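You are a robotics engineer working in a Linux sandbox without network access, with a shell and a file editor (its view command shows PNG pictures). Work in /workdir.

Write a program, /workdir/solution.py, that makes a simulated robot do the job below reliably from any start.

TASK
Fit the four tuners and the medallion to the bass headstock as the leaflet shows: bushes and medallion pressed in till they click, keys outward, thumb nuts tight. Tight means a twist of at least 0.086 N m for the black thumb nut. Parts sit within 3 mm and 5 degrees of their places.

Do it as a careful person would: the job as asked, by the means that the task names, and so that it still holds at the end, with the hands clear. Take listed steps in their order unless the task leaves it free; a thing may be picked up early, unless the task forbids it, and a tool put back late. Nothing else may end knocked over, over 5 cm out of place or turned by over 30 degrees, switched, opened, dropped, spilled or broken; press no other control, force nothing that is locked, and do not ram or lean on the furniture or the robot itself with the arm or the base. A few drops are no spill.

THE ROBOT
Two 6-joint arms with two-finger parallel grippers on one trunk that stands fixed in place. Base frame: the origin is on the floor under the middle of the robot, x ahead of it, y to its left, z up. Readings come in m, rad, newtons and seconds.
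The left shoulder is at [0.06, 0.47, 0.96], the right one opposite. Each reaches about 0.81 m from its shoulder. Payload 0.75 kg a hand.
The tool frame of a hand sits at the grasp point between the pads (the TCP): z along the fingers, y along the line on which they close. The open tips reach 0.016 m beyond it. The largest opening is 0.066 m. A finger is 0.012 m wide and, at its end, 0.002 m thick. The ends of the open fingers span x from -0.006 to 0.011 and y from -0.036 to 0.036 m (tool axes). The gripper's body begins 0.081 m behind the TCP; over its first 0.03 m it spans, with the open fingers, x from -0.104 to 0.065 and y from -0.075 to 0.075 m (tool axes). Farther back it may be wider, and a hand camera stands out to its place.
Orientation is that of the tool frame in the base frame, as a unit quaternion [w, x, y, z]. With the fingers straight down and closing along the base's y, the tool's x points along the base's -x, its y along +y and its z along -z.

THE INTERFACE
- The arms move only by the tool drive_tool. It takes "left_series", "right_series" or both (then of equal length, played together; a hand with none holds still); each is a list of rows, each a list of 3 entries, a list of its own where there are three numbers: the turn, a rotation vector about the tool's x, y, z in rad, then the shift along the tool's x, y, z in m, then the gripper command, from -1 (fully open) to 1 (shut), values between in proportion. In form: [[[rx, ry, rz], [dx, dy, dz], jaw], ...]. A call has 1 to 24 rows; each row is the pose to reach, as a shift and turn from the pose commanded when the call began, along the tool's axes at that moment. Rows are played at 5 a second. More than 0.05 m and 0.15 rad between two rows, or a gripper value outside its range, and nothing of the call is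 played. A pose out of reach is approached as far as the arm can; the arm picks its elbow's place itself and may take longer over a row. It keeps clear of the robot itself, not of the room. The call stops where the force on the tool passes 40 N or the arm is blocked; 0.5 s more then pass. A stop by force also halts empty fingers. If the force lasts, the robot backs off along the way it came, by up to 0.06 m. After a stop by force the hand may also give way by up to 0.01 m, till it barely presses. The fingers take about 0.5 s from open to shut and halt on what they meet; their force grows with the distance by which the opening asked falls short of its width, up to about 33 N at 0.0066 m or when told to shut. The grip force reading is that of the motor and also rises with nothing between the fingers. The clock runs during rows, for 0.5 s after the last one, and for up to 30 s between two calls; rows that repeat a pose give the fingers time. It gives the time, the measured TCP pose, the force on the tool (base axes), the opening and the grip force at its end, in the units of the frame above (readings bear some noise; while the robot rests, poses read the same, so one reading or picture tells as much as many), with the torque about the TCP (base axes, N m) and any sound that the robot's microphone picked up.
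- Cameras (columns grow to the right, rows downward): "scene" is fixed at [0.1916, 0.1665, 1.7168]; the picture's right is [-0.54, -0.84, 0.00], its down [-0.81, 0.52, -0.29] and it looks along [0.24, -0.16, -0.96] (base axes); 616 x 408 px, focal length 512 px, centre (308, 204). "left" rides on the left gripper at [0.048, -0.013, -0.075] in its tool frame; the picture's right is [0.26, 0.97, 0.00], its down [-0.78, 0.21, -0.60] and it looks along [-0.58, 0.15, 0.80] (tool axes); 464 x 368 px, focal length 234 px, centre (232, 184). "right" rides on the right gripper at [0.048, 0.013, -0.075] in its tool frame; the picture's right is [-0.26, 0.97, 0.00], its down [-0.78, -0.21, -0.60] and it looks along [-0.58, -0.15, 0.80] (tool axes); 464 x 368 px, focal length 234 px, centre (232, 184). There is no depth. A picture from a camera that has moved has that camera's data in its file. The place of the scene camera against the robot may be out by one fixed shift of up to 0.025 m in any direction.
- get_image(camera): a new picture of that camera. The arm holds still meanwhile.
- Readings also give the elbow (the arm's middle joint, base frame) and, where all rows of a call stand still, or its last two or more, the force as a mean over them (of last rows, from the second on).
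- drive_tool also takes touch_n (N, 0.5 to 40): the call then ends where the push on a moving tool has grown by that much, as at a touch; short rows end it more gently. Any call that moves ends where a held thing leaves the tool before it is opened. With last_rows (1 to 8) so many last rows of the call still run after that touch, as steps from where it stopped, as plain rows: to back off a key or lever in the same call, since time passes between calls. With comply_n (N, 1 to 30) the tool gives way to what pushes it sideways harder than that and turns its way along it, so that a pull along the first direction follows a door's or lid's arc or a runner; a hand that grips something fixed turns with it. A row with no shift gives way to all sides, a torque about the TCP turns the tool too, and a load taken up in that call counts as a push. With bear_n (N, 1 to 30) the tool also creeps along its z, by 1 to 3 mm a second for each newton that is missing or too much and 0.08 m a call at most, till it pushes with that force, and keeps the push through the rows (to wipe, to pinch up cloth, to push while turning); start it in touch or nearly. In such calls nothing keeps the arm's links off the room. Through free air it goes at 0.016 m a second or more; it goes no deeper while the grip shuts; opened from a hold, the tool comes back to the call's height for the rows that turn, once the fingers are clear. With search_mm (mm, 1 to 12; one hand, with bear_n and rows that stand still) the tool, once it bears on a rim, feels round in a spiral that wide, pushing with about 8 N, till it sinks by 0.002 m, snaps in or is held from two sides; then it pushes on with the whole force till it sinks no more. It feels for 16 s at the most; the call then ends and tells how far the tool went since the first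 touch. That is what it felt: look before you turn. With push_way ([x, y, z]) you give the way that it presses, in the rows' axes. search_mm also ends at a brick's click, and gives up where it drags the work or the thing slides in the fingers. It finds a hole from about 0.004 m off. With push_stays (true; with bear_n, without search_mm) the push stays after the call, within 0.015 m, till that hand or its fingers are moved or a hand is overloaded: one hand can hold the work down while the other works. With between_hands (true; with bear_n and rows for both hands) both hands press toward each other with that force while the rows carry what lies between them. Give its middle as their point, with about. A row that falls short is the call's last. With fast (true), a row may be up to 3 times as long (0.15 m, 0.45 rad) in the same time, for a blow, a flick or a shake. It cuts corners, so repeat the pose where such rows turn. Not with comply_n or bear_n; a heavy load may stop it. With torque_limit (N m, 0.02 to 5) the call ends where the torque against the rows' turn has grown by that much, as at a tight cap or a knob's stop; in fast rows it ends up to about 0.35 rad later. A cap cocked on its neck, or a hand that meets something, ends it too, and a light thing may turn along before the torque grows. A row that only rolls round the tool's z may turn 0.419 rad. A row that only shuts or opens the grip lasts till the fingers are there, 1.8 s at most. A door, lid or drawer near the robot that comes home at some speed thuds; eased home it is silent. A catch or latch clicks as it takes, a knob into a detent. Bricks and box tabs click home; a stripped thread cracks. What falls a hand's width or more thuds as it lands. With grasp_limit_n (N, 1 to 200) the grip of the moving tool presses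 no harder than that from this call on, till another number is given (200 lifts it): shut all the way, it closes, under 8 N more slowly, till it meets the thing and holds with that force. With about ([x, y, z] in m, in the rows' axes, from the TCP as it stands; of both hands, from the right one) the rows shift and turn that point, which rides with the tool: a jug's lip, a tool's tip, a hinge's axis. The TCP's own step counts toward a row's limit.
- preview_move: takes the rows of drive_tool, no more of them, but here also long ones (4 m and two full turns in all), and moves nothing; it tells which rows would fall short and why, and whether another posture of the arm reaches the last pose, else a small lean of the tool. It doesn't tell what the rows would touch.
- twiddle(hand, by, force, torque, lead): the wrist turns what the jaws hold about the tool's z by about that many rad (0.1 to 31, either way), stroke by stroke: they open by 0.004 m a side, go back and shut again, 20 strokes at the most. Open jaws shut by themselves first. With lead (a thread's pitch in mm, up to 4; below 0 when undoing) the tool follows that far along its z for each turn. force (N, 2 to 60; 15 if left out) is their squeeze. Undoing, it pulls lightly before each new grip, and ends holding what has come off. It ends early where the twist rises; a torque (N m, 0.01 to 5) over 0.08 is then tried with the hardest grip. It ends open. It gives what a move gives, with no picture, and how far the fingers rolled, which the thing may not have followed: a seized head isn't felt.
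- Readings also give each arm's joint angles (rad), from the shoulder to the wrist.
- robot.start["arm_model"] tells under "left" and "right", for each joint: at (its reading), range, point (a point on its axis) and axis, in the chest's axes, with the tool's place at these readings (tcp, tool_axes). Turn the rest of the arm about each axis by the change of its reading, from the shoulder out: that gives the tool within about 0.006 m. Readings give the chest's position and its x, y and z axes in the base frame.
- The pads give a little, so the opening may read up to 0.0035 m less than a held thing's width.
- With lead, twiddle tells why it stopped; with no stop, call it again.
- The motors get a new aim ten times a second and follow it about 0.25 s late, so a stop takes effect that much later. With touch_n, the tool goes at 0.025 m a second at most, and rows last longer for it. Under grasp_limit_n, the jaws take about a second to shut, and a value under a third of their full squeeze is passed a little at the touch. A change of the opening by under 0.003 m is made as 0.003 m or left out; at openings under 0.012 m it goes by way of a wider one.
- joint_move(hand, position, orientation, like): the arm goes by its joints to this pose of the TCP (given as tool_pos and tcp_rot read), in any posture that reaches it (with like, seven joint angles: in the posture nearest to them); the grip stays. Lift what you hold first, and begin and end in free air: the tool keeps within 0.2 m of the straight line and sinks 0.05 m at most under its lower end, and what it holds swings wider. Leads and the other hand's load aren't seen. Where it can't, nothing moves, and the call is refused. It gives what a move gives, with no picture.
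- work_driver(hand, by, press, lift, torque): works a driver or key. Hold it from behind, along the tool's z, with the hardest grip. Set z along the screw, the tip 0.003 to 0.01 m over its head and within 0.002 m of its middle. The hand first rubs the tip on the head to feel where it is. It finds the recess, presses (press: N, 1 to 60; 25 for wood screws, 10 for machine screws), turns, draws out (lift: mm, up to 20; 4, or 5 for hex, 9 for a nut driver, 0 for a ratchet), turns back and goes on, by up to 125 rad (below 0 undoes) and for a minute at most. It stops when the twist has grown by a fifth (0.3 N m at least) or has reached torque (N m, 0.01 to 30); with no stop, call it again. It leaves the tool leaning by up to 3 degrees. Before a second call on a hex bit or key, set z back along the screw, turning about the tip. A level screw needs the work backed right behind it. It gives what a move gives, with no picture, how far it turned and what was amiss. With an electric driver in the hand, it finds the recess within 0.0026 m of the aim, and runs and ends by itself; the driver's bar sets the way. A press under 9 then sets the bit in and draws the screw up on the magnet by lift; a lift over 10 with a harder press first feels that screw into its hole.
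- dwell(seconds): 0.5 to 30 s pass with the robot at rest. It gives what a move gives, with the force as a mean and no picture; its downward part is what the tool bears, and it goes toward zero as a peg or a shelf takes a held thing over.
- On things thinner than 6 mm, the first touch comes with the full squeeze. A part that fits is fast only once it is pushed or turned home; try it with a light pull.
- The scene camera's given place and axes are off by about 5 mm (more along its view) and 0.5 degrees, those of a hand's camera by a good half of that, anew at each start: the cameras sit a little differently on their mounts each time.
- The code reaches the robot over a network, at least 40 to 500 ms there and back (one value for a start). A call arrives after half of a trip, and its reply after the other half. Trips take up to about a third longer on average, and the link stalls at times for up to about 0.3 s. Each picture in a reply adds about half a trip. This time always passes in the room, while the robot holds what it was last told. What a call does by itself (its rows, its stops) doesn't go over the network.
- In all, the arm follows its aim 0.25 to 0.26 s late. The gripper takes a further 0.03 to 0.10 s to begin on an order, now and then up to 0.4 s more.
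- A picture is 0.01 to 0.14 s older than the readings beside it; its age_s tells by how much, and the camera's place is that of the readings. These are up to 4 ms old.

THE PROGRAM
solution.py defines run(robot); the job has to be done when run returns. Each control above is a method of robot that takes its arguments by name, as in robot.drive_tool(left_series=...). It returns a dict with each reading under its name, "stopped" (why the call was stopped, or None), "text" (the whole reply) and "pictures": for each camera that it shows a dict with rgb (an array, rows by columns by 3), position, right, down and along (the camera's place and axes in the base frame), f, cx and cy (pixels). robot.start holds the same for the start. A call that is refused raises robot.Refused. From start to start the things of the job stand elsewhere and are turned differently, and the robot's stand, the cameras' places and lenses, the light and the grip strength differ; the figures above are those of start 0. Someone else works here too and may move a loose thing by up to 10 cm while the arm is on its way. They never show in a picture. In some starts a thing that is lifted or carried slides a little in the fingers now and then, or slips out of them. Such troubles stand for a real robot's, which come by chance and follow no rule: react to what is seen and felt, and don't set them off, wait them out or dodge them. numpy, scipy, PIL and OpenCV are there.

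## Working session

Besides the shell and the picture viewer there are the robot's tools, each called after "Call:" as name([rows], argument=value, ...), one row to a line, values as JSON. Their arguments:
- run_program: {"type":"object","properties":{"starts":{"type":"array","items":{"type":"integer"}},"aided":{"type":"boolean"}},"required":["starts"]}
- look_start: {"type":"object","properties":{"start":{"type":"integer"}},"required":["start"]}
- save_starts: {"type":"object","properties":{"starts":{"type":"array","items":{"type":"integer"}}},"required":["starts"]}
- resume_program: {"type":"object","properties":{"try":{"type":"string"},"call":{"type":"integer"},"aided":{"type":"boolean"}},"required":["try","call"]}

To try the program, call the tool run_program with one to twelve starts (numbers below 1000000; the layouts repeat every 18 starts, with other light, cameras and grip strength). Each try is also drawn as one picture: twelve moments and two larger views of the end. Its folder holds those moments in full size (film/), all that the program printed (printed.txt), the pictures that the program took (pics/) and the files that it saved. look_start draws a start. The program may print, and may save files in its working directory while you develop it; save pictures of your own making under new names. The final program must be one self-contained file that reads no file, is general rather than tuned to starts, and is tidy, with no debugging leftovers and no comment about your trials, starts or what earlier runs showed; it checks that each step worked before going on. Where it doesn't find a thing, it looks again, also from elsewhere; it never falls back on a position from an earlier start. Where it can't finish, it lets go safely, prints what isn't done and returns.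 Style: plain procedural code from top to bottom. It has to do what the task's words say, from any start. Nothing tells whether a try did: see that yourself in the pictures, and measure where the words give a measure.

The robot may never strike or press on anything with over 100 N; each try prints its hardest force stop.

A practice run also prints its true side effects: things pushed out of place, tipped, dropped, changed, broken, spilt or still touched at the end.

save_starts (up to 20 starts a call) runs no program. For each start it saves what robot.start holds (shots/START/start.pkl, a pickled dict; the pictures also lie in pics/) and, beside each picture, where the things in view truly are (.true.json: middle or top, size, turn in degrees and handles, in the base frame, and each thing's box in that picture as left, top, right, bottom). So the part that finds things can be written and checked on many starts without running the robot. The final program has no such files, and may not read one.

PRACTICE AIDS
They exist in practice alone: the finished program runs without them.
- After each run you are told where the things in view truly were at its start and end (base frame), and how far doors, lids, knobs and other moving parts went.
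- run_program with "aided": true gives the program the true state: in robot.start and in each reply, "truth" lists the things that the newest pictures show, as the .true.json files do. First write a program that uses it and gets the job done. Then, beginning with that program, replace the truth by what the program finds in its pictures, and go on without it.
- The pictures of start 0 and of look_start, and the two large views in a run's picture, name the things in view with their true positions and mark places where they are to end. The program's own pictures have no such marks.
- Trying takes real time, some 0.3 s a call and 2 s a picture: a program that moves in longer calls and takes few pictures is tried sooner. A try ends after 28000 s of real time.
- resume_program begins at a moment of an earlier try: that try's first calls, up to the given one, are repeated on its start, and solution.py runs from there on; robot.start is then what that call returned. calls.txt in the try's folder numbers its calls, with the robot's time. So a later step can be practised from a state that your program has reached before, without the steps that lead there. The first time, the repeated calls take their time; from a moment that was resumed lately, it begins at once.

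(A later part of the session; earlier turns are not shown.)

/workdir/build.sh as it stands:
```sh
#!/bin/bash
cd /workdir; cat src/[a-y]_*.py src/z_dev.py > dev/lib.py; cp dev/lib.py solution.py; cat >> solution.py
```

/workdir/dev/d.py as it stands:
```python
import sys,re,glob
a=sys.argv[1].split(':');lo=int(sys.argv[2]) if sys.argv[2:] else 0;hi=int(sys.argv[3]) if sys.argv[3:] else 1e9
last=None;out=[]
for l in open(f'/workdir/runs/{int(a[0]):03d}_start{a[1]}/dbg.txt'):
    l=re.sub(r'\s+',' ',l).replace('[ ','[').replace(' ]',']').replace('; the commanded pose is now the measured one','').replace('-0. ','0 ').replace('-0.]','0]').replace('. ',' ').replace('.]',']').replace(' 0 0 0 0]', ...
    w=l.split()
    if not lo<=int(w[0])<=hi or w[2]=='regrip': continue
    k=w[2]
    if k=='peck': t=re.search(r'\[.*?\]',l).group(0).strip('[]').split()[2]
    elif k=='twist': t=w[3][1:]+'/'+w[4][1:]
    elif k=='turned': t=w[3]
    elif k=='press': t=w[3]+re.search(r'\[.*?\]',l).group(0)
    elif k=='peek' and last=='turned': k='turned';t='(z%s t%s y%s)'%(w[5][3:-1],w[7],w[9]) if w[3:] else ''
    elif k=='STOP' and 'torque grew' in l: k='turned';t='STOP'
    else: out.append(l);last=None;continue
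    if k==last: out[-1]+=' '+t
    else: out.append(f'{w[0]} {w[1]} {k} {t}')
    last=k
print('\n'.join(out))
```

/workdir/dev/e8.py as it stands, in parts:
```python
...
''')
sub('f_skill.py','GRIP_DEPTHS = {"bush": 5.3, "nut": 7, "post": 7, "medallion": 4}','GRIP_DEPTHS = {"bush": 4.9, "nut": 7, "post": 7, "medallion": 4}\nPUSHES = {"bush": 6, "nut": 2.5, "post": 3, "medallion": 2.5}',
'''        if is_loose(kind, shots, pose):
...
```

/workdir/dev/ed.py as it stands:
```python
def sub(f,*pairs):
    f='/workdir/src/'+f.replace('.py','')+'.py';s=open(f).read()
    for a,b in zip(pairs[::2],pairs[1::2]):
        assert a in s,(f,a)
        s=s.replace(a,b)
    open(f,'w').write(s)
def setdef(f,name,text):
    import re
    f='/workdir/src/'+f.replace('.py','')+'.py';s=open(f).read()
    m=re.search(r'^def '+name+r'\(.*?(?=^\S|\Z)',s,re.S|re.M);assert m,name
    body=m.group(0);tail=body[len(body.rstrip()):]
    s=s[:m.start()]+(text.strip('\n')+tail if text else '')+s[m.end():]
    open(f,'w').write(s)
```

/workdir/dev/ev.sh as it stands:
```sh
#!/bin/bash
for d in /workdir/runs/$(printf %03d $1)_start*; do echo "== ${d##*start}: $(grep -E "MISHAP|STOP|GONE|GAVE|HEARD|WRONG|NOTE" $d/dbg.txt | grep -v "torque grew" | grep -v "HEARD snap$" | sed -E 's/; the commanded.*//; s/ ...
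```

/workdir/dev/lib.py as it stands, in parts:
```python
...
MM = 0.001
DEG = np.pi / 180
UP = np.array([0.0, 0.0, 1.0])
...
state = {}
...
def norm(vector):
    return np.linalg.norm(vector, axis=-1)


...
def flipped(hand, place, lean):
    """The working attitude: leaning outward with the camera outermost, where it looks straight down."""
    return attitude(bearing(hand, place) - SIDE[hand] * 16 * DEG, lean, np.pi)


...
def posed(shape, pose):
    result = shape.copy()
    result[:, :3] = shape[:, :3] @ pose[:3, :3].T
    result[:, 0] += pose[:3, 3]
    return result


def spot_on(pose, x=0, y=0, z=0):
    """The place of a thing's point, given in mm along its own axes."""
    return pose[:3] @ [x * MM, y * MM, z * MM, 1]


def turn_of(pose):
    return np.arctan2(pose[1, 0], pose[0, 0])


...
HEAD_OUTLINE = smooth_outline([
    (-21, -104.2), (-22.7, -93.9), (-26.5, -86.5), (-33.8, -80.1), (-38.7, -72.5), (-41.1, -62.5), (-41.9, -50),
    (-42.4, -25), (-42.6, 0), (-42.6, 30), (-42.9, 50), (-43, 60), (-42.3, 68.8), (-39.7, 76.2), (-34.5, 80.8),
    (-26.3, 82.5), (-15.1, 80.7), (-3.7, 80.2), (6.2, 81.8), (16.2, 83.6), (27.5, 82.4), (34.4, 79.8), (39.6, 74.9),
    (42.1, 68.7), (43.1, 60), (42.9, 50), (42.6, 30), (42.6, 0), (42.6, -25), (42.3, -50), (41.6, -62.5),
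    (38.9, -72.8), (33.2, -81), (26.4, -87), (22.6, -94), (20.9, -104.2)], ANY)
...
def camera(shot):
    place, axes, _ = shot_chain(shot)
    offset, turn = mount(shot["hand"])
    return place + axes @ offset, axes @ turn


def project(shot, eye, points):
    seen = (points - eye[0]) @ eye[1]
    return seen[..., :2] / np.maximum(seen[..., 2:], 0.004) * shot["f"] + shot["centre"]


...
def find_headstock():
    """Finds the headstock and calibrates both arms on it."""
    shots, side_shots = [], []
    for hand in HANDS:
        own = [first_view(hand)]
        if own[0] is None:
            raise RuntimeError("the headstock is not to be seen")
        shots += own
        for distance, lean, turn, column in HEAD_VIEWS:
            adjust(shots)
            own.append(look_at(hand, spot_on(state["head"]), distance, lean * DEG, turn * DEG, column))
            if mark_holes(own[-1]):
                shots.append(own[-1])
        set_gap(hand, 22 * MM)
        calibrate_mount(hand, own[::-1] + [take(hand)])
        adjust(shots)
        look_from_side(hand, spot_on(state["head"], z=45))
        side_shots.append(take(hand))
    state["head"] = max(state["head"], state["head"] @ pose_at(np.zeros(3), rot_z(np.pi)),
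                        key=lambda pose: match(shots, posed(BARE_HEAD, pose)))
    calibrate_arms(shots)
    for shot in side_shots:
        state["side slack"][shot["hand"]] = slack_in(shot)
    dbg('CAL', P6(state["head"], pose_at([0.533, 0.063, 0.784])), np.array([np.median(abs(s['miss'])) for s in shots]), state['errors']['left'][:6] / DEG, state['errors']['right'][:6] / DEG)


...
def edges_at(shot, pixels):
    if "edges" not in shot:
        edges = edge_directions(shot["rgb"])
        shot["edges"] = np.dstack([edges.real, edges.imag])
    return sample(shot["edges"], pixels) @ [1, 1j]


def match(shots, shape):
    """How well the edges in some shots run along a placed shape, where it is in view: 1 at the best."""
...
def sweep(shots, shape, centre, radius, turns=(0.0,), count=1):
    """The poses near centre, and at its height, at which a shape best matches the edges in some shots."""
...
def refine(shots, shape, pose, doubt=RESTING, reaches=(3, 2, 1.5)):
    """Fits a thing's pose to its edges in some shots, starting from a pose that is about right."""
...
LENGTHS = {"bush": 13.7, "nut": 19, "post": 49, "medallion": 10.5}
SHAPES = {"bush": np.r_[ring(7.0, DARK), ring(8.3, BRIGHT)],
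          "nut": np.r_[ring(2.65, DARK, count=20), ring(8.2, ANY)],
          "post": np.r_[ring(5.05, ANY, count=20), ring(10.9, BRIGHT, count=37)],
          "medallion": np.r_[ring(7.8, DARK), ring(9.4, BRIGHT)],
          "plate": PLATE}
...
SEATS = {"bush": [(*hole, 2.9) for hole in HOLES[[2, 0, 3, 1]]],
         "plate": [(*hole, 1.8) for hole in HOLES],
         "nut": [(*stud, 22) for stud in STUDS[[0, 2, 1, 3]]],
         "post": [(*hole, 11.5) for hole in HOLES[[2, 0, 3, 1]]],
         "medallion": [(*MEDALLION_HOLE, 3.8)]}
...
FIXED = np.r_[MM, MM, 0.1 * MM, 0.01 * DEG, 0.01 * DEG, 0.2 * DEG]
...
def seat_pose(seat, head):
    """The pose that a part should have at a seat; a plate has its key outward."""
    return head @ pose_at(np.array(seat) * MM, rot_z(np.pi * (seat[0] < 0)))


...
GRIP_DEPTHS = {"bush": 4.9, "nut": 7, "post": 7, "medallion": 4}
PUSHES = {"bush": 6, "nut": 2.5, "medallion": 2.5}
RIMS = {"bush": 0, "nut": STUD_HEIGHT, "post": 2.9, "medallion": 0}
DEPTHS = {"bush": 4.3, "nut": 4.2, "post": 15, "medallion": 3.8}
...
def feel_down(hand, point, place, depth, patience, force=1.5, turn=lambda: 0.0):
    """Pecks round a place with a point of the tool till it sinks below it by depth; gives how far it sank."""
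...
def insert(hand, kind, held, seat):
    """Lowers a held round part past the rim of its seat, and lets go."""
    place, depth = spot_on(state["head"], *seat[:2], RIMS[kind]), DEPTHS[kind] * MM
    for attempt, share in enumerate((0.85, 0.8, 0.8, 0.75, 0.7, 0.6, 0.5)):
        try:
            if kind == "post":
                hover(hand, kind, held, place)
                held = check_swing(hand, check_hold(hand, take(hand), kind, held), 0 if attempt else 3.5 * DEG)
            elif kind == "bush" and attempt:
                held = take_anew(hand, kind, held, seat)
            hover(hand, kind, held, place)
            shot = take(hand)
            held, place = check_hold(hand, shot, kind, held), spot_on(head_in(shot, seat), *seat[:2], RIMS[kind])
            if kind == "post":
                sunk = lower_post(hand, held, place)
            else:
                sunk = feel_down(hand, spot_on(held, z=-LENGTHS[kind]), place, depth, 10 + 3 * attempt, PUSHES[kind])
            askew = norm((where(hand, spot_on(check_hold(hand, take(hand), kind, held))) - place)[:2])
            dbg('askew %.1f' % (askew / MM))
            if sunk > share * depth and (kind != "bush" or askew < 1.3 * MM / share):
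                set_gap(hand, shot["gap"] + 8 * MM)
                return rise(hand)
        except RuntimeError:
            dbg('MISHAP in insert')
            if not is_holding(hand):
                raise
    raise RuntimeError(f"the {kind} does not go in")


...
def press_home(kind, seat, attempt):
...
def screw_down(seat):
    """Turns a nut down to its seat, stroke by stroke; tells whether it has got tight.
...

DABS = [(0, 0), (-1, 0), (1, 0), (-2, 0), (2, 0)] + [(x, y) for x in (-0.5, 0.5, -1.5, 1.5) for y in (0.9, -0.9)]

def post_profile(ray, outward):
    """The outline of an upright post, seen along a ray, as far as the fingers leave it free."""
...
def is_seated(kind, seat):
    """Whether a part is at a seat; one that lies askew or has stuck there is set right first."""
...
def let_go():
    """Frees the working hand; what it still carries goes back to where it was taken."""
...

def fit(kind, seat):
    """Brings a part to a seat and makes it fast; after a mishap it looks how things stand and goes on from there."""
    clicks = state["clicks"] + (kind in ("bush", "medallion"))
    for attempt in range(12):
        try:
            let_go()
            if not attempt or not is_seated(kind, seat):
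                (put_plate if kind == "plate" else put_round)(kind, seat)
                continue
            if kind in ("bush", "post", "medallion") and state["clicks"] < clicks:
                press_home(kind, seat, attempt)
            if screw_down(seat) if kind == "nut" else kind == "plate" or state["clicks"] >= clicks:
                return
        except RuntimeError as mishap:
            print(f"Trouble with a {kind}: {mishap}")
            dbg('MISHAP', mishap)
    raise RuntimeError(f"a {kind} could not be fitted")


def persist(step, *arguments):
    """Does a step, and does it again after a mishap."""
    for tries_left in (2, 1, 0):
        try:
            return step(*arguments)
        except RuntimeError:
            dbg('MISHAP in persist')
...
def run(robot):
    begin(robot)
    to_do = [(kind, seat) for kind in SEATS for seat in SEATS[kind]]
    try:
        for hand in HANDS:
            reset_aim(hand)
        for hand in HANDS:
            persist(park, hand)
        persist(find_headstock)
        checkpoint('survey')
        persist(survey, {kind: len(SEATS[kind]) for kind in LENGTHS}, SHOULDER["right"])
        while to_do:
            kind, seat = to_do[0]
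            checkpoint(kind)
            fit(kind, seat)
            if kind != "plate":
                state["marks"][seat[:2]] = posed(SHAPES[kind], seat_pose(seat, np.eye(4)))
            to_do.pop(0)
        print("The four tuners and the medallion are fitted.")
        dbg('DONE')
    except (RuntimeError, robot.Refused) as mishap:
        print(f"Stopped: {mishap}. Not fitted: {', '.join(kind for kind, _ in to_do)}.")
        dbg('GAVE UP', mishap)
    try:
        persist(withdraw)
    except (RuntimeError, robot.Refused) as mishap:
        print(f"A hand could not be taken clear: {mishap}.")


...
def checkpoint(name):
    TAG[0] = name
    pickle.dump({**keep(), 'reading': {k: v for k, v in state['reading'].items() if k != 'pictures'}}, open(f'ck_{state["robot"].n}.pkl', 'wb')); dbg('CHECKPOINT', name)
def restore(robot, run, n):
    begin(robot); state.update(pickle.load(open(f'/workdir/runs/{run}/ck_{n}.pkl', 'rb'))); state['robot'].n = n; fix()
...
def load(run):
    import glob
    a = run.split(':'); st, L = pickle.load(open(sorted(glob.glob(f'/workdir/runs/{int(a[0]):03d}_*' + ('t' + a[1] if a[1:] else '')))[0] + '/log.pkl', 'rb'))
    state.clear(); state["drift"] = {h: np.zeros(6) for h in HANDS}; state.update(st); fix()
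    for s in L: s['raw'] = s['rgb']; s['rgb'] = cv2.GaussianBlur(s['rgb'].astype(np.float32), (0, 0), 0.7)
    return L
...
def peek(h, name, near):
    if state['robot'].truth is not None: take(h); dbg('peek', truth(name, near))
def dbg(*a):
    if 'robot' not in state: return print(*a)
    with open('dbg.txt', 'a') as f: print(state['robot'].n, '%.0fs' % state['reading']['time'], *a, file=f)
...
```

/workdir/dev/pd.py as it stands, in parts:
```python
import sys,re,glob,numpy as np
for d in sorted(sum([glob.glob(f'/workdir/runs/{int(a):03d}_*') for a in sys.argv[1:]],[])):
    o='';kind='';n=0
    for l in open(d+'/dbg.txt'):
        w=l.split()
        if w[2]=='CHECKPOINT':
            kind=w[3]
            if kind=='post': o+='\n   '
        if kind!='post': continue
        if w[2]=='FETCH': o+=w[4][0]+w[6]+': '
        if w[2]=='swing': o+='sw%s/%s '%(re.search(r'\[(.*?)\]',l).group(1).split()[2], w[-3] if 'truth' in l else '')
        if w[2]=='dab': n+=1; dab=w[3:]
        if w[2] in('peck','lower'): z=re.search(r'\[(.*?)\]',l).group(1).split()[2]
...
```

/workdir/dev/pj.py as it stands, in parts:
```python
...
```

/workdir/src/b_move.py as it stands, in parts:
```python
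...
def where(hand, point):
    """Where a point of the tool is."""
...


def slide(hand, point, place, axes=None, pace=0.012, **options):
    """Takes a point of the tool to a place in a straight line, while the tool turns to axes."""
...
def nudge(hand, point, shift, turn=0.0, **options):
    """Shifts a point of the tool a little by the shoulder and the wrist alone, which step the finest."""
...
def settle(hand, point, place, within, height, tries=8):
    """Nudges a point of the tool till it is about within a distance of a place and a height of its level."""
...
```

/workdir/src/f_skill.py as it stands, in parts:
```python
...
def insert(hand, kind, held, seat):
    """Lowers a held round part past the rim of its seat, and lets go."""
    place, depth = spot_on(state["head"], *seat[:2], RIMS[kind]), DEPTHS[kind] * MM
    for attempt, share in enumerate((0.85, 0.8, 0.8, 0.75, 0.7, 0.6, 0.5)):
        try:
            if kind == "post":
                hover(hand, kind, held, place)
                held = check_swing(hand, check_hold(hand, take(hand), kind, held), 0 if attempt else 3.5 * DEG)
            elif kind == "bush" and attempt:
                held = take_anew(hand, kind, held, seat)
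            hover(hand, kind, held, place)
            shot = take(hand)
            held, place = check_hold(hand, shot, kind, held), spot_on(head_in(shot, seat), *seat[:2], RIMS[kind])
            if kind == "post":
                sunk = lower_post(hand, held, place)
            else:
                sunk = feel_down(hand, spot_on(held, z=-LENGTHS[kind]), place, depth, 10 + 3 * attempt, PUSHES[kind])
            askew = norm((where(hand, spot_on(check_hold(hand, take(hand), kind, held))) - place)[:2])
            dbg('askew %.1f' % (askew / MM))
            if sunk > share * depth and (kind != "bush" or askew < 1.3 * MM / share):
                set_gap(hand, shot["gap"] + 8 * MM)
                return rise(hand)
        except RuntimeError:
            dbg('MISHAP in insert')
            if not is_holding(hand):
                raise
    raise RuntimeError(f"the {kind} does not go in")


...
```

```bash
cd /workdir && python dev/pd.py 60; python dev/pj.py 60; dev/ev.sh 60; python dev/d.py 60:25 | grep -E "dab|peck|lower|askew|hold" | cut -d' ' -f3- | cut -c1-110 | head -50
```

```text
25 
   l27: sw0.6/1 1 dabs (0,0) z-7.5; sw1.8/3 13 dabs (1.5,-0.9) z-2.; sw7.4/10 4 dabs (-2,0) z-16.4; 
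   l43: sw-1.8/2 1 dabs (0,0) z-15.9; 
   r32: sw-3.8/1 1 dabs (0,0) z-9.9; sw-2.2/1 1 dabs (0,0) z-15.4; 
   r37: sw0.2/0 1 dabs (0,0) z-6.3; sw-1.4/2 1 dabs (0,0) z-18.5; 
25 | F17* 
== 25: 
hold [-0.4 -0.4] 0.75 tilt 0.0 gap 0.0212 [0.441, -0.069, 0.769] tilt 1 yaw -90.0
hold [0 0] 0.67 tilt 0.2 gap 0.0212 [0.513, 0.109, 0.82] tilt 0 yaw -74.0
hold [0 0] 0.63 tilt 0.1 gap 0.0212 [0.512, 0.109, 0.82] tilt 0 yaw -74.0
dab 0 0
peck 3 1.9 -0.9 -3.3 -5 -6.3
lower [-0.2 -1 -7.3] F [5 0 -1] gap 0.0212
lower [0.3 -1.3 -7.5] F [4 -1 -1] gap 0.0212
hold [0 0] 0.65 tilt 0.4 gap 0.0212 [0.512, 0.108, 0.806] tilt 0 yaw -74.0
askew 1.1
hold [0 0.1] 0.64 tilt 0.2 gap 0.0212 [0.513, 0.109, 0.817] tilt 3 yaw -73.0
hold [0 0.1] 0.59 tilt 0.1 gap 0.0212 [0.51, 0.109, 0.817] tilt 1 yaw -73.0
dab 0 0
peck 1.6 -0.5 -1.9 -1.8 -2.2 -2
dab -1 0
peck 0.4 -0.1 -1.8 -1.6 -1.7 -1.7
dab 1 0
peck 2.4 0.9 -1.4 -2 -2 -2
dab -2 0
peck 1.5 -0.9 -2.3 -2.1 -2.1 -2.2
dab 2 0
peck 1.9 1.1 -1.3 -1.7 -1.7 -1.7
dab -0.5 0.9
peck 0.3 -1.4 -1.6 -1.9 -1.9
dab -0.5 -0.9
peck 2.1 0 -1.4 -1.8 -1.8 -2.2 -2.2 -2
dab 0.5 0.9
peck 1.5 0.3 -1.9 -1.7 -2.1 -2
dab 0.5 -0.9
peck -0.3 -1.9 -2 -2.2 -2.1
dab -1.5 0.9
peck 0.7 -0.7 -1.3 -2 -2.2 -2.2 -2.2
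dab -1.5 -0.9
peck 0 0.1 -2 -2 -2.5 -2.3
dab 1.5 0.9
peck -1.9 -2 -2.1 -2.1
dab 1.5 -0.9
peck 1.5 0.1 -1.6 -2 -2 -2
hold [-0.5 0.5] 0.56 tilt 1.3 gap 0.0211 [0.516, 0.103, 0.813] tilt 10 yaw -69.0
askew 1.8
hold [-0.4 0.5] 0.57 tilt 0.2 gap 0.0211 [0.514, 0.104, 0.818] tilt 10 yaw -69.0
hold [0.1 0.2] 0.53 tilt 0.4 gap 0.0211 [0.512, 0.106, 0.818] tilt 2 yaw -69.0
dab 0 0
peck 1.7 -1.2 -2.3 -2.2 -2.2 -2.1
dab -1 0
peck 1.5 -0.1 -2.2 -2.2 -2.4 -2.1
dab 1 0
peck -0.7 -2.3 -2.1 -2.2 -2.3
dab -2 0
peck 0.9 0.9 -1.6 -1.8 -3.5 -3.1 -5 -5
lower [-1 -0.2 -7] F [-2 0 -1] gap 0.0211
```

```bash
cd /workdir/dev && cat > u18.py <<'E'
from lib import *
import re
def measure(shots, seat):
    guesses = np.mgrid[-4:4.1:0.2, -3:3.1:1.5, -14:14:0.4].reshape(3, -1).T
    scores = 0; offs = []; offh = []; sc = []
    for shot in shots:
        here, outward = shot['post']
        shot = {**shot, 'slack': state['side slack'][shot['hand']]}
        shifts = guesses[:, :2] @ [outward, UP] * MM
        turns = Rotation.from_rotvec(guesses[:, 2:] * np.cross(outward, UP) * DEG).as_matrix()
        shape = post_profile(here - camera(shot)[0], outward)
        pixels, onward = (project(shot, camera(shot), here + shifts[:, None] + points @ turns.transpose(0, 2, 1)) for points in (shape[:, 0], shape[:, 0] + shape[:, 2] * 1e-4))
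        scores -= np.mean(edges_at(shot, pixels) * np.exp(-2j * np.angle((onward - pixels) @ [1, 1j])), 1).real
        place = spot_on(state['head'], *seat[:2], 2.9)
        b = refine([shot], SHAPES['bush'], sweep([shot], SHAPES['bush'], place, 4 * MM)[0])
        offs.append((spot_on(b) - place) @ outward / MM); sc.append(match([shot], posed(SHAPES['bush'], b)))
        marks = np.concatenate([posed(SHAPES['nut'], seat_pose(s, np.eye(4))) for s in SEATS['nut']] + [HEAD_OUTLINE])
        h = refine([shot], marks, sweep([shot], marks, spot_on(state['head']), 4 * MM, [turn_of(state['head'])])[0], FIXED)
        offh.append((spot_on(h, *seat[:2], 2.9) - place) @ outward / MM)
    g = guesses[scores.argmax()]
    foot = g[0] + (turns[scores.argmax()] @ [0, 0, -49]) @ outward
    return 'sh %.1f tilt %.1f foot %.1f bush %s sc %.2f head %.1f => %.1f %.1f' % (g[0], g[2], foot, np.round(offs, 1), np.mean(sc), np.median(offh), foot - np.median(offs), foot - np.median(offh))
for run in sys.argv[1:]:
    L = [s for s in load(run) if 'post' in s]
    a = run.split(':'); D = open(f'/workdir/runs/{int(a[0]):03d}_start{a[1]}/dbg.txt').readlines()
    for i in range(0, min(len(L), 30), 3):
        shots = L[i:i + 3]; n = shots[-1]['n']
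        seat = min(SEATS['post'], key=lambda s: norm((spot_on(state['head'], *s) - shots[0]['post'][0])[:2]))
        after = [l.split() for l in D if int(l.split()[0]) >= n]; k = 0
        for w in after:
            if w[2] == 'dab': k += 1; last = w[3:]
            if w[2] == 'askew': break
        t = [w for w in after if w[2] == 'swing'][0]
        print(run, shots[0]['hand'][0], measure(shots, seat), '| true', t[-3], 'dabs', k)
E
python u18.py 48:23 48:26 48:27 48:28 48:29 60:25 2>&1 | tr -s ' '
```

```text
48:23 r sh 1.2 tilt 0.4 foot 1.5 bush [1.6 1.5 1.2] sc 0.61 head 0.4 => 0.1 1.1 | true 1 dabs 1
48:23 r sh 0.6 tilt -1.6 foot -0.8 bush [-0.2 -1.4 2.5] sc 0.66 head 0.8 => -0.6 -1.6 | true 1 dabs 1
48:23 l sh -0.6 tilt -0.8 foot -1.3 bush [ 1.3 -2.6 1. ] sc 0.50 head -0.5 => -2.2 -0.8 | true 1 dabs 1
48:23 l sh -0.6 tilt 0.4 foot -0.3 bush [-0.4 -0.5 2.3] sc 0.71 head -0.3 => 0.1 0.0 | true 1 dabs 1
48:26 r sh 1.0 tilt -0.8 foot 0.3 bush [1.3 1.6 2. ] sc 0.58 head 0.2 => -1.3 0.1 | true 0 dabs 1
48:26 r sh 1.2 tilt -2.8 foot -1.2 bush [-1.5 0.3 1.4] sc 0.73 head 0.3 => -1.5 -1.5 | true 1 dabs 1
48:26 l sh -0.4 tilt -0.8 foot -1.1 bush [-0.7 -0.3 0.9] sc 0.74 head -0.4 => -0.8 -0.7 | true 1 dabs 1
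48:26 l sh 0.0 tilt 1.6 foot 1.4 bush [-0.2 -0.3 1.9] sc 0.72 head 0.3 => 1.5 1.1 | true 1 dabs 1
48:27 r sh 1.0 tilt 0.0 foot 1.0 bush [ 0.2 0.8 -0.3] sc 0.47 head -0.3 => 0.8 1.3 | true 1 dabs 1
48:27 r sh 1.2 tilt -0.4 foot 0.9 bush [0.3 0.4 1.5] sc 0.59 head 0.1 => 0.5 0.8 | true 3 dabs 9
48:27 l sh -0.2 tilt 0.4 foot 0.1 bush [2.2 2.3 2.4] sc 0.66 head 0.4 => -2.1 -0.2 | true 0 dabs 1
48:27 l sh -0.2 tilt 0.4 foot 0.1 bush [0.6 0.1 0.2] sc 0.76 head -0.6 => -0.0 0.8 | true 1 dabs 1
48:28 r sh 0.2 tilt 1.2 foot 1.2 bush [0.3 0.9 0.5] sc 0.61 head -0.3 => 0.8 1.5 | true 1 dabs 1
48:28 r sh -0.2 tilt 0.0 foot -0.2 bush [-0. -0.4 2.3] sc 0.55 head -0.2 => -0.2 -0.0 | true 1 dabs 1
48:28 l sh 0.0 tilt 0.0 foot 0.0 bush [-1.8 2. 2.4] sc 0.57 head 0.1 => -2.0 -0.1 | true 1 dabs 1
48:28 l sh -1.0 tilt -0.8 foot -1.7 bush [-0.2 -1.6 -1.8] sc 0.77 head -0.5 => -0.1 -1.2 | true 2 dabs 1
48:29 r sh 1.2 tilt -1.2 foot 0.2 bush [0.8 0.3 1.2] sc 0.58 head -0.1 => -0.6 0.3 | true 1 dabs 1
48:29 r sh 0.4 tilt -0.8 foot -0.3 bush [ 0.6 -0.4 2.9] sc 0.52 head 0.1 => -0.9 -0.4 | true 0 dabs 9
48:29 r sh 0.2 tilt 3.2 foot 2.9 bush [ 0.1 -1.1 -1.3] sc 0.64 head 0.3 => 4.0 2.6 | true 4 dabs 1
48:29 l sh -0.2 tilt 0.0 foot -0.2 bush [1.4 1.5 1. ] sc 0.74 head -0.1 => -1.6 -0.1 | true 1 dabs 1
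48:29 l sh -0.8 tilt 1.2 foot 0.2 bush [-0.6 0.7 -1.2] sc 0.78 head -0.9 => 0.9 1.1 | true 1 dabs 1
60:25 r sh -0.2 tilt 0.8 foot 0.5 bush [-0.4 -0.4 -0.5] sc 0.64 head -0.3 => 0.9 0.8 | true 1 dabs 1
60:25 r sh 0.2 tilt 2.4 foot 2.3 bush [ 0.2 -0.1 -0.2] sc 0.59 head -0.4 => 2.4 2.6 | true 3 dabs 13
60:25 r sh 0.4 tilt 7.2 foot 6.5 bush [-0.7 -0.8 -0.7] sc 0.62 head -0.6 => 7.3 7.1 | true 10 dabs 4
60:25 r sh 0.8 tilt -2.0 foot -0.9 bush [-1.7 -1.8 0.8] sc 0.74 head -0.3 => 0.8 -0.6 | true 2 dabs 1
60:25 l sh 1.6 tilt -3.6 foot -1.5 bush [1.2 1.9 2.2] sc 0.53 head 0.2 => -3.4 -1.7 | true 1 dabs 1
60:25 l sh 0.6 tilt -1.6 foot -0.8 bush [1.3 1.5 0.9] sc 0.57 head 0.2 => -2.0 -1.0 | true 1 dabs 1
60:25 l sh 1.0 tilt 0.4 foot 1.3 bush [2.3 1.4 1.6] sc 0.61 head 1.1 => -0.2 0.3 | true 0 dabs 1
60:25 l sh 1.2 tilt -1.2 foot 0.2 bush [2.1 1.9 2.8] sc 0.56 head 1.0 => -1.9 -0.8 | true 2 dabs 1
```

```bash
cd /workdir/dev && cat > /tmp/e.py <<'E'
from ed import *
setdef('j_post', 'lower_post', '''
def lower_post(hand, held, place, attempt):
    """Dabs a post's foot on a few spots till it drops into its bush, and lowers it there; gives how far it sank."""
    foot, axes = spot_on(held, z=-LENGTHS["post"]), flipped(hand, place, np.arccos(-held[2, 2]))
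    for x, y in DABS[attempt % len(DABS)]:
        spot = place + flipped(hand, place, 0) @ [x, y, 0] * MM
        slide(hand, foot, spot + UP * 4 * MM, axes)
        settle(hand, foot, spot + UP * 2.5 * MM, 0.5 * MM, 1.2 * MM, 3)
        dbg('dab', x, y)
        if feel_down(hand, foot, spot, 5 * MM, 3) > 3.5 * MM:
            return feel_down(hand, foot, np.r_[where(hand, foot)[:2], place[2]], DEPTHS["post"] * MM, 8, PUSHES["post"])
        nudge(hand, foot, UP * 4 * MM)
        peek(hand, 'post', spot)
    return 0.0
''')
sub('j_post', 'DABS = [(0, 0), (-1, 0), (1, 0), (-2, 0), (2, 0)] + [(x, y) for x in (-0.5, 0.5, -1.5, 1.5) for y in (0.9, -0.9)]',
 'DABS = [[(0, 0), (-1.5, 0)], [(-0.5, 0), (-2, 0), (1, 0)], [(-0.5, 0.8), (-0.5, -0.8)], [(-0.5, -0.8), (-1.5, 0.8)]]')
sub('f_skill', '"nut": 2.5, ', '"nut": 2.5, "post": 3, ', '(0.85, 0.8, 0.8, 0.75, 0.7, 0.6, 0.5)', '(0.85, 0.8, 0.8, 0.75, 0.7, 0.7, 0.6, 0.6, 0.5)')
E
PYTHONPATH=. python /tmp/e.py; cd ..; cat > dev/x.py <<'E'

rng = np.random.default_rng(3)
_lower = lower_post
OFF = [np.zeros(3)]
def lower_post(hand, held, place, attempt):
    if not attempt: OFF[0] = np.r_[rng.normal(0, 0.7, 2), 0] * MM; dbg('NOTE off', OFF[0] @ flipped(hand, place, 0) / MM)
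    return _lower(hand, held, place + OFF[0], attempt)
def _run(robot):
    restore(robot, '048_start25', 1162)
    for seat in SEATS['post']:
        checkpoint('post'); fit('post', seat)
        state["marks"][seat[:2]] = posed(SHAPES['post'], seat_pose(seat, np.eye(4)))
E
./build.sh < dev/x.py && python -c "import solution; print(len(solution.DABS))"
```

```text
4
```

```bash
cd /workdir && sed -i 's/sunk = lower_post(hand, held, place)/sunk = lower_post(hand, held, place, attempt)/' src/f_skill.py && ./build.sh < dev/x.py && grep -n "lower_post(" solution.py
```

```text
1076:                sunk = lower_post(hand, held, place, attempt)
1431:def lower_post(hand, held, place, attempt):
1658:def lower_post(hand, held, place, attempt):
```

Call:
resume_program(try="048_start25", call=1162, aided=true)

```text
start 25: the program ran to its end; ended at 2407 s after 338 calls; force stops 0; side effects: none; picture: runs/061_start25/film.png
truly, at the start (base frame, m): tuner plate middle [0.465, 0.181, 0.746], turned -120.0 degrees; geared string post middle [0.441, -0.069, 0.769], turned -90.0 degrees; tuner plate middle [0.447, 0.325, 0.746], turned -121.0 degrees; geared string post middle [0.441, -0.123, 0.769], turned -90.0 degrees; tuner plate middle [0.573, 0.219, 0.746], turned -92.0 degrees; geared string post middle [0.441, -0.177, 0.769], turned -90.0 degrees; tuner plate middle [0.607, 0.351, 0.746], turned -84.0 degrees; geared string post middle [0.441, -0.231, 0.769], turned -90.0 degrees; brass bush middle [0.352, 0.193, 0.757], turned -78.0 degrees; black thumb nut middle [0.361, -0.07, 0.766], turned -90.0 degrees; brass bush middle [0.368, 0.143, 0.757], turned -92.0 degrees; black thumb nut middle [0.361, -0.12, 0.766], turned -90.0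 degrees; brass bush middle [0.361, 0.08, 0.757], turned -90.0 degrees; black thumb nut middle [0.361, -0.17, 0.766], turned -90.0 degrees; brass bush middle [0.361, 0.03, 0.757], turned -90.0 degrees; black thumb nut middle [0.361, -0.22, 0.766], turned -90.0 degrees
truly, at the end (base frame, m): tuner plate middle [0.579, 0.017, 0.79], turned 90.0 degrees; geared string post middle [0.512, 0.108, 0.772], turned -78.0 degrees; tuner plate middle [0.578, 0.088, 0.79], turned 91.0 degrees; geared string post middle [0.554, 0.088, 0.772], turned -62.0 degrees; tuner plate middle [0.488, 0.038, 0.79], turned -90.0 degrees; geared string post middle [0.512, 0.038, 0.772], turned -75.0 degrees; tuner plate middle [0.488, 0.108, 0.79], turned -90.0 degrees; geared string post middle [0.554, 0.018, 0.772], turned -80.0 degrees; black thumb nut middle [0.554, 0.111, 0.796], turned -73.0 degrees; black thumb nut middle [0.512, 0.085, 0.796], turned -64.0 degrees; black thumb nut middle [0.554, 0.041, 0.796], turned -76.0 degrees; brass bush middle [0.554, 0.018, 0.78], turned -77.0 degrees; black thumb nut middle [0.512, 0.015, 0.796], turned -94.0 degrees; round blue medallion middle [0.361, -0.02, 0.757], turned -90.0 degrees; tuner leaflet middle [0.738, 0.046, 0.873], turned -87.0 degrees; red jumper middle [0.461, 0.484, 0.748], turned -78.0 degrees
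```

```bash
cd /workdir && python dev/pd.py 61; dev/ev.sh 61 20; python dev/d.py 61:25 | grep -E "dab|peck|peek|swing" | cut -d' ' -f3- | cut -c1-130 | head -50
```

```text
25 
   l27: sw-0.2/0 2 dabs (-1.5,0) z-1.5; sw-1./1 2 dabs (-2,0) z-16.1; 
   l43: sw0.6/1 1 dabs (0,0) z-15.2; 
   r32: sw-3./1 1 dabs (0,0) z-15.8; 
   r37: sw-1.8/2 2 dabs (-1.5,0) z-1.; sw1./1 3 dabs (1,0) z-15.4; 
== 25: 1194 NOTE off [ 2.29 -0.13 0. ]|1297 NOTE off [ 0.49 -0. 0. ]|1355 NOTE off [-0.27 -0.22 -0. ]|1414 NOTE off [-0.84 -1.15 -0. ]|
swing [0.4 0 -0.2] 0.48 [0.512, 0.108, 0.829] tilt 0 yaw -74.0
dab 0 0
peck 3.8 2.8 -0.2 -1.3 -1.2 -1.3 -1.3 -1.3
peek [0.515, 0.105, 0.816] tilt 1 yaw -74.0
dab -1.5 0
peck 1 -1.1 -1.4 -1.4 -1.5 -1.5
peek [0.513, 0.108, 0.813] tilt 1 yaw -73.0
swing [0.4 1.5 -1] 0.4 [0.514, 0.107, 0.825] tilt 1 yaw -74.0
dab -0.5 0
peck 0.1 -1.1 -1 -1 -1 -1
peek [0.514, 0.107, 0.813] tilt 1 yaw -73.0
dab -2 0
peck -2.4 -6.4 -8.3 -8.9 -11.3 -13 -13.3 -16.1
swing [0 3 0.6] 0.53 [0.551, 0.091, 0.826] tilt 1 yaw -70.0
dab 0 0
peck 1.9 1.1 -0.6 -2.4 -3.7 -5.3 -6.5 -7.6 -8.1 -12.2 -14 -14.3 -15.2
swing [1.6 -1.5 -3] 0.53 [0.508, 0.037, 0.821] tilt 1 yaw -79.0
dab 0 0
peck -2.1 -4.5 -6.3 -8.4 -9.9 -11.9 -13.9 -15.8
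swing [1.6 0 -1.8] 0.5 [0.557, 0.014, 0.828] tilt 2 yaw -80.0
dab 0 0
peck -1.2 -1.2 -1.1 -1 -1.2
peek [0.553, 0.014, 0.812] tilt 1 yaw -80.0
dab -1.5 0
peck 2 -0.9 -1.1 -1 -1.2 -1
peek [0.552, 0.014, 0.813] tilt 1 yaw -80.0
swing [1.2 1.5 1] 0.53 [0.555, 0.013, 0.825] tilt 1 yaw -80.0
dab -0.5 0
peck -1.2 -1.1 -1.1 -1.2
peek [0.551, 0.015, 0.816] tilt 2 yaw -81.0
dab -2 0
peck 0.6 -1 -1.3 -1.2 -1.2 -1.1
peek [0.552, 0.015, 0.816] tilt 2 yaw -80.0
dab 1 0
peck 2.6 1.7 0.9 -1.8 -1.7 -2.7 -4.8 -7.6 -7.6 -12.4 -13.1 -14.7 -14.6 -15.4
```

```bash
cd /workdir && grep CHECK runs/059_start25/dbg.txt runs/046_start23/dbg.txt | head -14 | cut -d/ -f2-; cat dev/moved.py; python dev/moved.py 59 2>&1 | tail -5; python - <<'E'
import pickle
print(pickle.load(open('/workdir/runs/046_start23/ck_525.pkl','rb')).keys())
E
```

```text
059_start25/dbg.txt:58 112s CHECKPOINT bush
059_start25/dbg.txt:116 182s CHECKPOINT bush
059_start25/dbg.txt:174 253s CHECKPOINT bush
059_start25/dbg.txt:245 342s CHECKPOINT bush
046_start23/dbg.txt:53 106s CHECKPOINT survey
046_start23/dbg.txt:79 184s CHECKPOINT bush
046_start23/dbg.txt:126 254s CHECKPOINT bush
046_start23/dbg.txt:173 323s CHECKPOINT bush
046_start23/dbg.txt:222 394s CHECKPOINT bush
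046_start23/dbg.txt:309 523s CHECKPOINT plate
046_start23/dbg.txt:348 593s CHECKPOINT plate
046_start23/dbg.txt:406 700s CHECKPOINT plate
046_start23/dbg.txt:525 970s CHECKPOINT plate
import sys; sys.path.insert(0,'dev')
from lib import *
for r in sys.argv[1:]:
    L=load(r); known={}
    for s in L:
        p,A,_=shot_chain(s); tip=p+A@TIP
        for t in s['truth'] or []:
            k=t['name']; c=np.array(t['centre']); K=known.setdefault(k,[])
            if s['tag'] in ('','survey') and len(K)<4 and all(norm(c-o)>0.004 for o in K): K.append(c); continue
            if all(norm(c-o)>0.004 for o in K) and (norm(c-tip)>0.045 or s['gap']>0.03) and not (abs(c[0]-0.533)<0.05 and abs(c[1]-0.045)<0.075 and c[2]>0.77):
                print(r,s['n'],s['tag'],k,t['centre'],t.get('tilt'),t['yaw']); K.append(c)
dict_keys(['clicks', 'at work', 'told', 'side slack', 'gap', 'press offset', 'errors', 'drift', 'loose', 'marks', 'free spots', 'head', 'reading'])
```

```bash
cd /workdir && python dev/moved.py 59:25 | tail -3; cat > dev/x.py <<'E'

def _run(robot):
    restore(robot, '046_start23', 525)
    state['loose']['plate'] = []
    checkpoint('plate'); fit('plate', SEATS['plate'][3])
E
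./build.sh < dev/x.py && python -c "import solution"
```

```text
59:25 87 bush tuner plate [0.462, 0.081, 0.746] 0 -121.0
```

Call:
resume_program(try="046_start23", call=525, aided=true)

```text
start 23: the program ran to its end; ended at 1310 s after 143 calls; force stops 0; side effects: none; picture: runs/062_start23/film.png
truly, at the start (base frame, m): tuner plate middle [0.449, 0.16, 0.746], turned -105.0 degrees; geared string post middle [0.441, -0.069, 0.769], turned -90.0 degrees; tuner plate middle [0.372, 0.328, 0.746], turned -75.0 degrees; geared string post middle [0.441, -0.123, 0.769], turned -90.0 degrees; tuner plate middle [0.568, 0.216, 0.746], turned -83.0 degrees; geared string post middle [0.441, -0.177, 0.769], turned -90.0 degrees; tuner plate middle [0.503, 0.332, 0.746], turned -78.0 degrees; geared string post middle [0.441, -0.231, 0.769], turned -90.0 degrees; brass bush middle [0.361, 0.18, 0.757], turned -90.0 degrees; black thumb nut middle [0.361, -0.07, 0.766], turned -90.0 degrees; brass bush middle [0.361, 0.13, 0.757], turned -90.0 degrees; black thumb nut middle [0.361, -0.12, 0.766], turned -90.0 degrees; brass bush middle [0.361, 0.08, 0.757], turned -90.0 degrees; black thumb nut middle [0.361, -0.17, 0.766], turned -90.0 degrees; brass bush middle [0.361, 0.03, 0.757], turned -90.0 degrees; black thumb nut middle [0.361, -0.22, 0.766], turned -90.0 degrees
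truly, at the end (base frame, m): tuner plate middle [0.488, 0.039, 0.79], turned -90.0 degrees; geared string post middle [0.441, -0.069, 0.769], turned -90.0 degrees; tuner plate middle [0.578, 0.088, 0.79], turned 90.0 degrees; geared string post middle [0.441, -0.123, 0.769], turned -90.0 degrees; tuner plate middle [0.488, 0.109, 0.79], turned -90.0 degrees; geared string post middle [0.441, -0.177, 0.769], turned -90.0 degrees; tuner plate middle [0.578, 0.018, 0.79], turned 90.0 degrees; geared string post middle [0.441, -0.231, 0.769], turned -90.0 degrees; brass bush middle [0.512, 0.108, 0.78], turned -79.0 degrees; black thumb nut middle [0.361, -0.07, 0.766], turned -90.0 degrees; brass bush middle [0.554, 0.088, 0.78], turned -81.0 degrees; black thumb nut middle [0.361, -0.12, 0.766], turned -90.0 degrees; brass bush middle [0.512, 0.038, 0.78], turned -82.0 degrees; black thumb nut middle [0.361, -0.17, 0.766], turned -90.0 degrees; black thumb nut middle [0.361, -0.22, 0.766], turned -90.0 degrees; round blue medallion middle [0.361, -0.02, 0.757], turned -90.0 degrees
```

```bash
cd /workdir && python dev/d.py 62:23 | cut -c1-170 | head -70
```

```text
525 970s CHECKPOINT plate
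591 1170s key [-32.9 35.3 -34.7 0 0 93] 0.53 True
591 1170s key [-15.2 14.7 -34.7 0 0 145.2] 0.35 True
591 1170s key [-30.8 -12.4 -34.7 0 0 -88.3] 0.34 True
593 1173s key [-38.6 101.7 -34.7 0 0 155.4] 0.74 True
593 1173s key [-23.9 75.5 -34.7 0 0 167.5] 0.54 True
593 1173s key [-22.4 21.6 -34.7 0 0 89.8] 0.5 True
595 1177s key [-39.1 102.4 -34.7 0 0 160.3] 0.83 True
595 1177s key [-2.8 71.4 -34.7 0 0 44.1] 0.39 True
595 1177s key [-21.6 77.6 -34.7 0 0 76.6] 0.41 True
597 1180s key [3.6 81.4 -34.7 0 0 -25] 0.48 True
597 1180s key [-17.5 82.3 -34.7 0 0 -76.7] 0.42 False
597 1180s key [-10.1 104.8 -34.7 0 0 -33.6] 0.39 False
597 1180s NOTE pull [1.4 70.4 -42.2 0 0 160.3] 0.021747929192796406 [-0.04 0.04 0]
613 1208s sight3 [-0.7 2.7 1 0 0 -2.4] 0.94
613 1208s FETCH plate [-34.8 106.7 -41.7 0 0 157.9] 0.03
613 1208s restage -1.97 [-5.1 270.3 -41.7 0 0 -179]
617 1221s sight1 [0.9 -0.5 0 0 0 0.5] 0.81
620 1227s at [0.7 -0.3 0.4] F [1 1 -1] gap 0.02
623 1230s hold [-0.2 1.1 2.5 1.8 1.8 -0.3] 0.49 tilt 2.7 gap 0.0037 [0.476, 0.178, 0.752] tilt 0 yaw -111.0
628 1240s peck 1.7 1.6 1.8 1.6 1.5
639 1262s sight1 [-0.6 -0.2 0 0 0 0.5] 0.91
640 1264s at [-0.3 -0.3 0.5] F [-5 1 0] gap 0.0198
643 1267s hold [-0.5 0.3 -0.4 1 0.8 0.1] 0.97 tilt 1.2 gap 0.0069 [0.504, 0.332, 0.753] tilt 0 yaw -88.0
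647 1274s hold [0 0.1 -0.3 -0.4 0.4 0] 0.84 tilt 0.3 gap 0.0069 [0.487, 0.039, 0.812] tilt 1 yaw -90.0
647 1274s head [0.3 -0.1 -0.4 0 0 0] 0.92
649 1277s hold [0 -0.1 0.1 0.1 0.2 0.1] 0.84 tilt 0.2 gap 0.0069 [0.486, 0.038, 0.811] tilt 1 yaw -90.0
649 1277s head [0.4 -0.2 -0.3 0 0 0] 0.92
650 1279s peck 2.5 -0.7 -2.7 -5.8
654 1284s hold [0 -0.1 0.3 -0.1 0.6 0.4] 0.82 tilt 1.3 gap 0.0069 [0.487, 0.039, 0.8] tilt 1 yaw -90.0
655 1286s peck 0.6 -2.7 -4.5
658 1289s peek [0.488, 0.039, 0.791] tilt 0 yaw -90.0
668 1309s head [0 0 -0.1 0 0 0] 0.71
668 1309s sight3 [-0.2 0.2 -0.3 0 0 -0.2] 0.87
668 1309s placed 0.87 [0.488, 0.039, 0.79] tilt 0 yaw -90.0
```

```bash
cd /workdir/dev && grep -l "HEARD in picture" ../runs/0[56]*/dbg.txt; cat > /tmp/e.py <<'E'
from ed import *
setdef('m_job', 'fit', '''
def fit(kind, seat):
    """Brings a part to a seat and makes it fast; after a mishap it looks how things stand and goes on from there.

    Tells whether the part is known to be fast, as one that stands at its seat but never clicks is not.
    """
    clicks, presses = state["clicks"] + (kind in ("bush", "medallion")), 0
    for attempt in range(14):
        try:
            let_go()
            if not attempt or not is_seated(kind, seat):
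                (put_plate if kind == "plate" else put_round)(kind, seat)
                continue
            if kind in ("bush", "post", "medallion") and state["clicks"] < clicks:
                presses += 1
                press_home(kind, seat, presses)
            if screw_down(seat) if kind == "nut" else kind == "plate" or state["clicks"] >= clicks:
                return True
            if presses >= 6:
                return False
        except RuntimeError as mishap:
            print(f"Trouble with a {kind}: {mishap}")
            dbg('MISHAP', mishap)
    raise RuntimeError(f"a {kind} could not be fitted")
''')
sub('m_job', '''            fit(kind, seat)
''', '''            if not fit(kind, seat):
                print(f"A {kind} stands at its seat, but was not heard to click.")
''', 'print("The four tuners and the medallion are fitted.")', 'print("All parts are at their seats.")')
E
PYTHONPATH=. python /tmp/e.py; cd ..; python dev/final.py; ./build.sh < dev/full.py && python -c "import solution"
```

```text
unused {'run'} lines 1544 long [1238]
```

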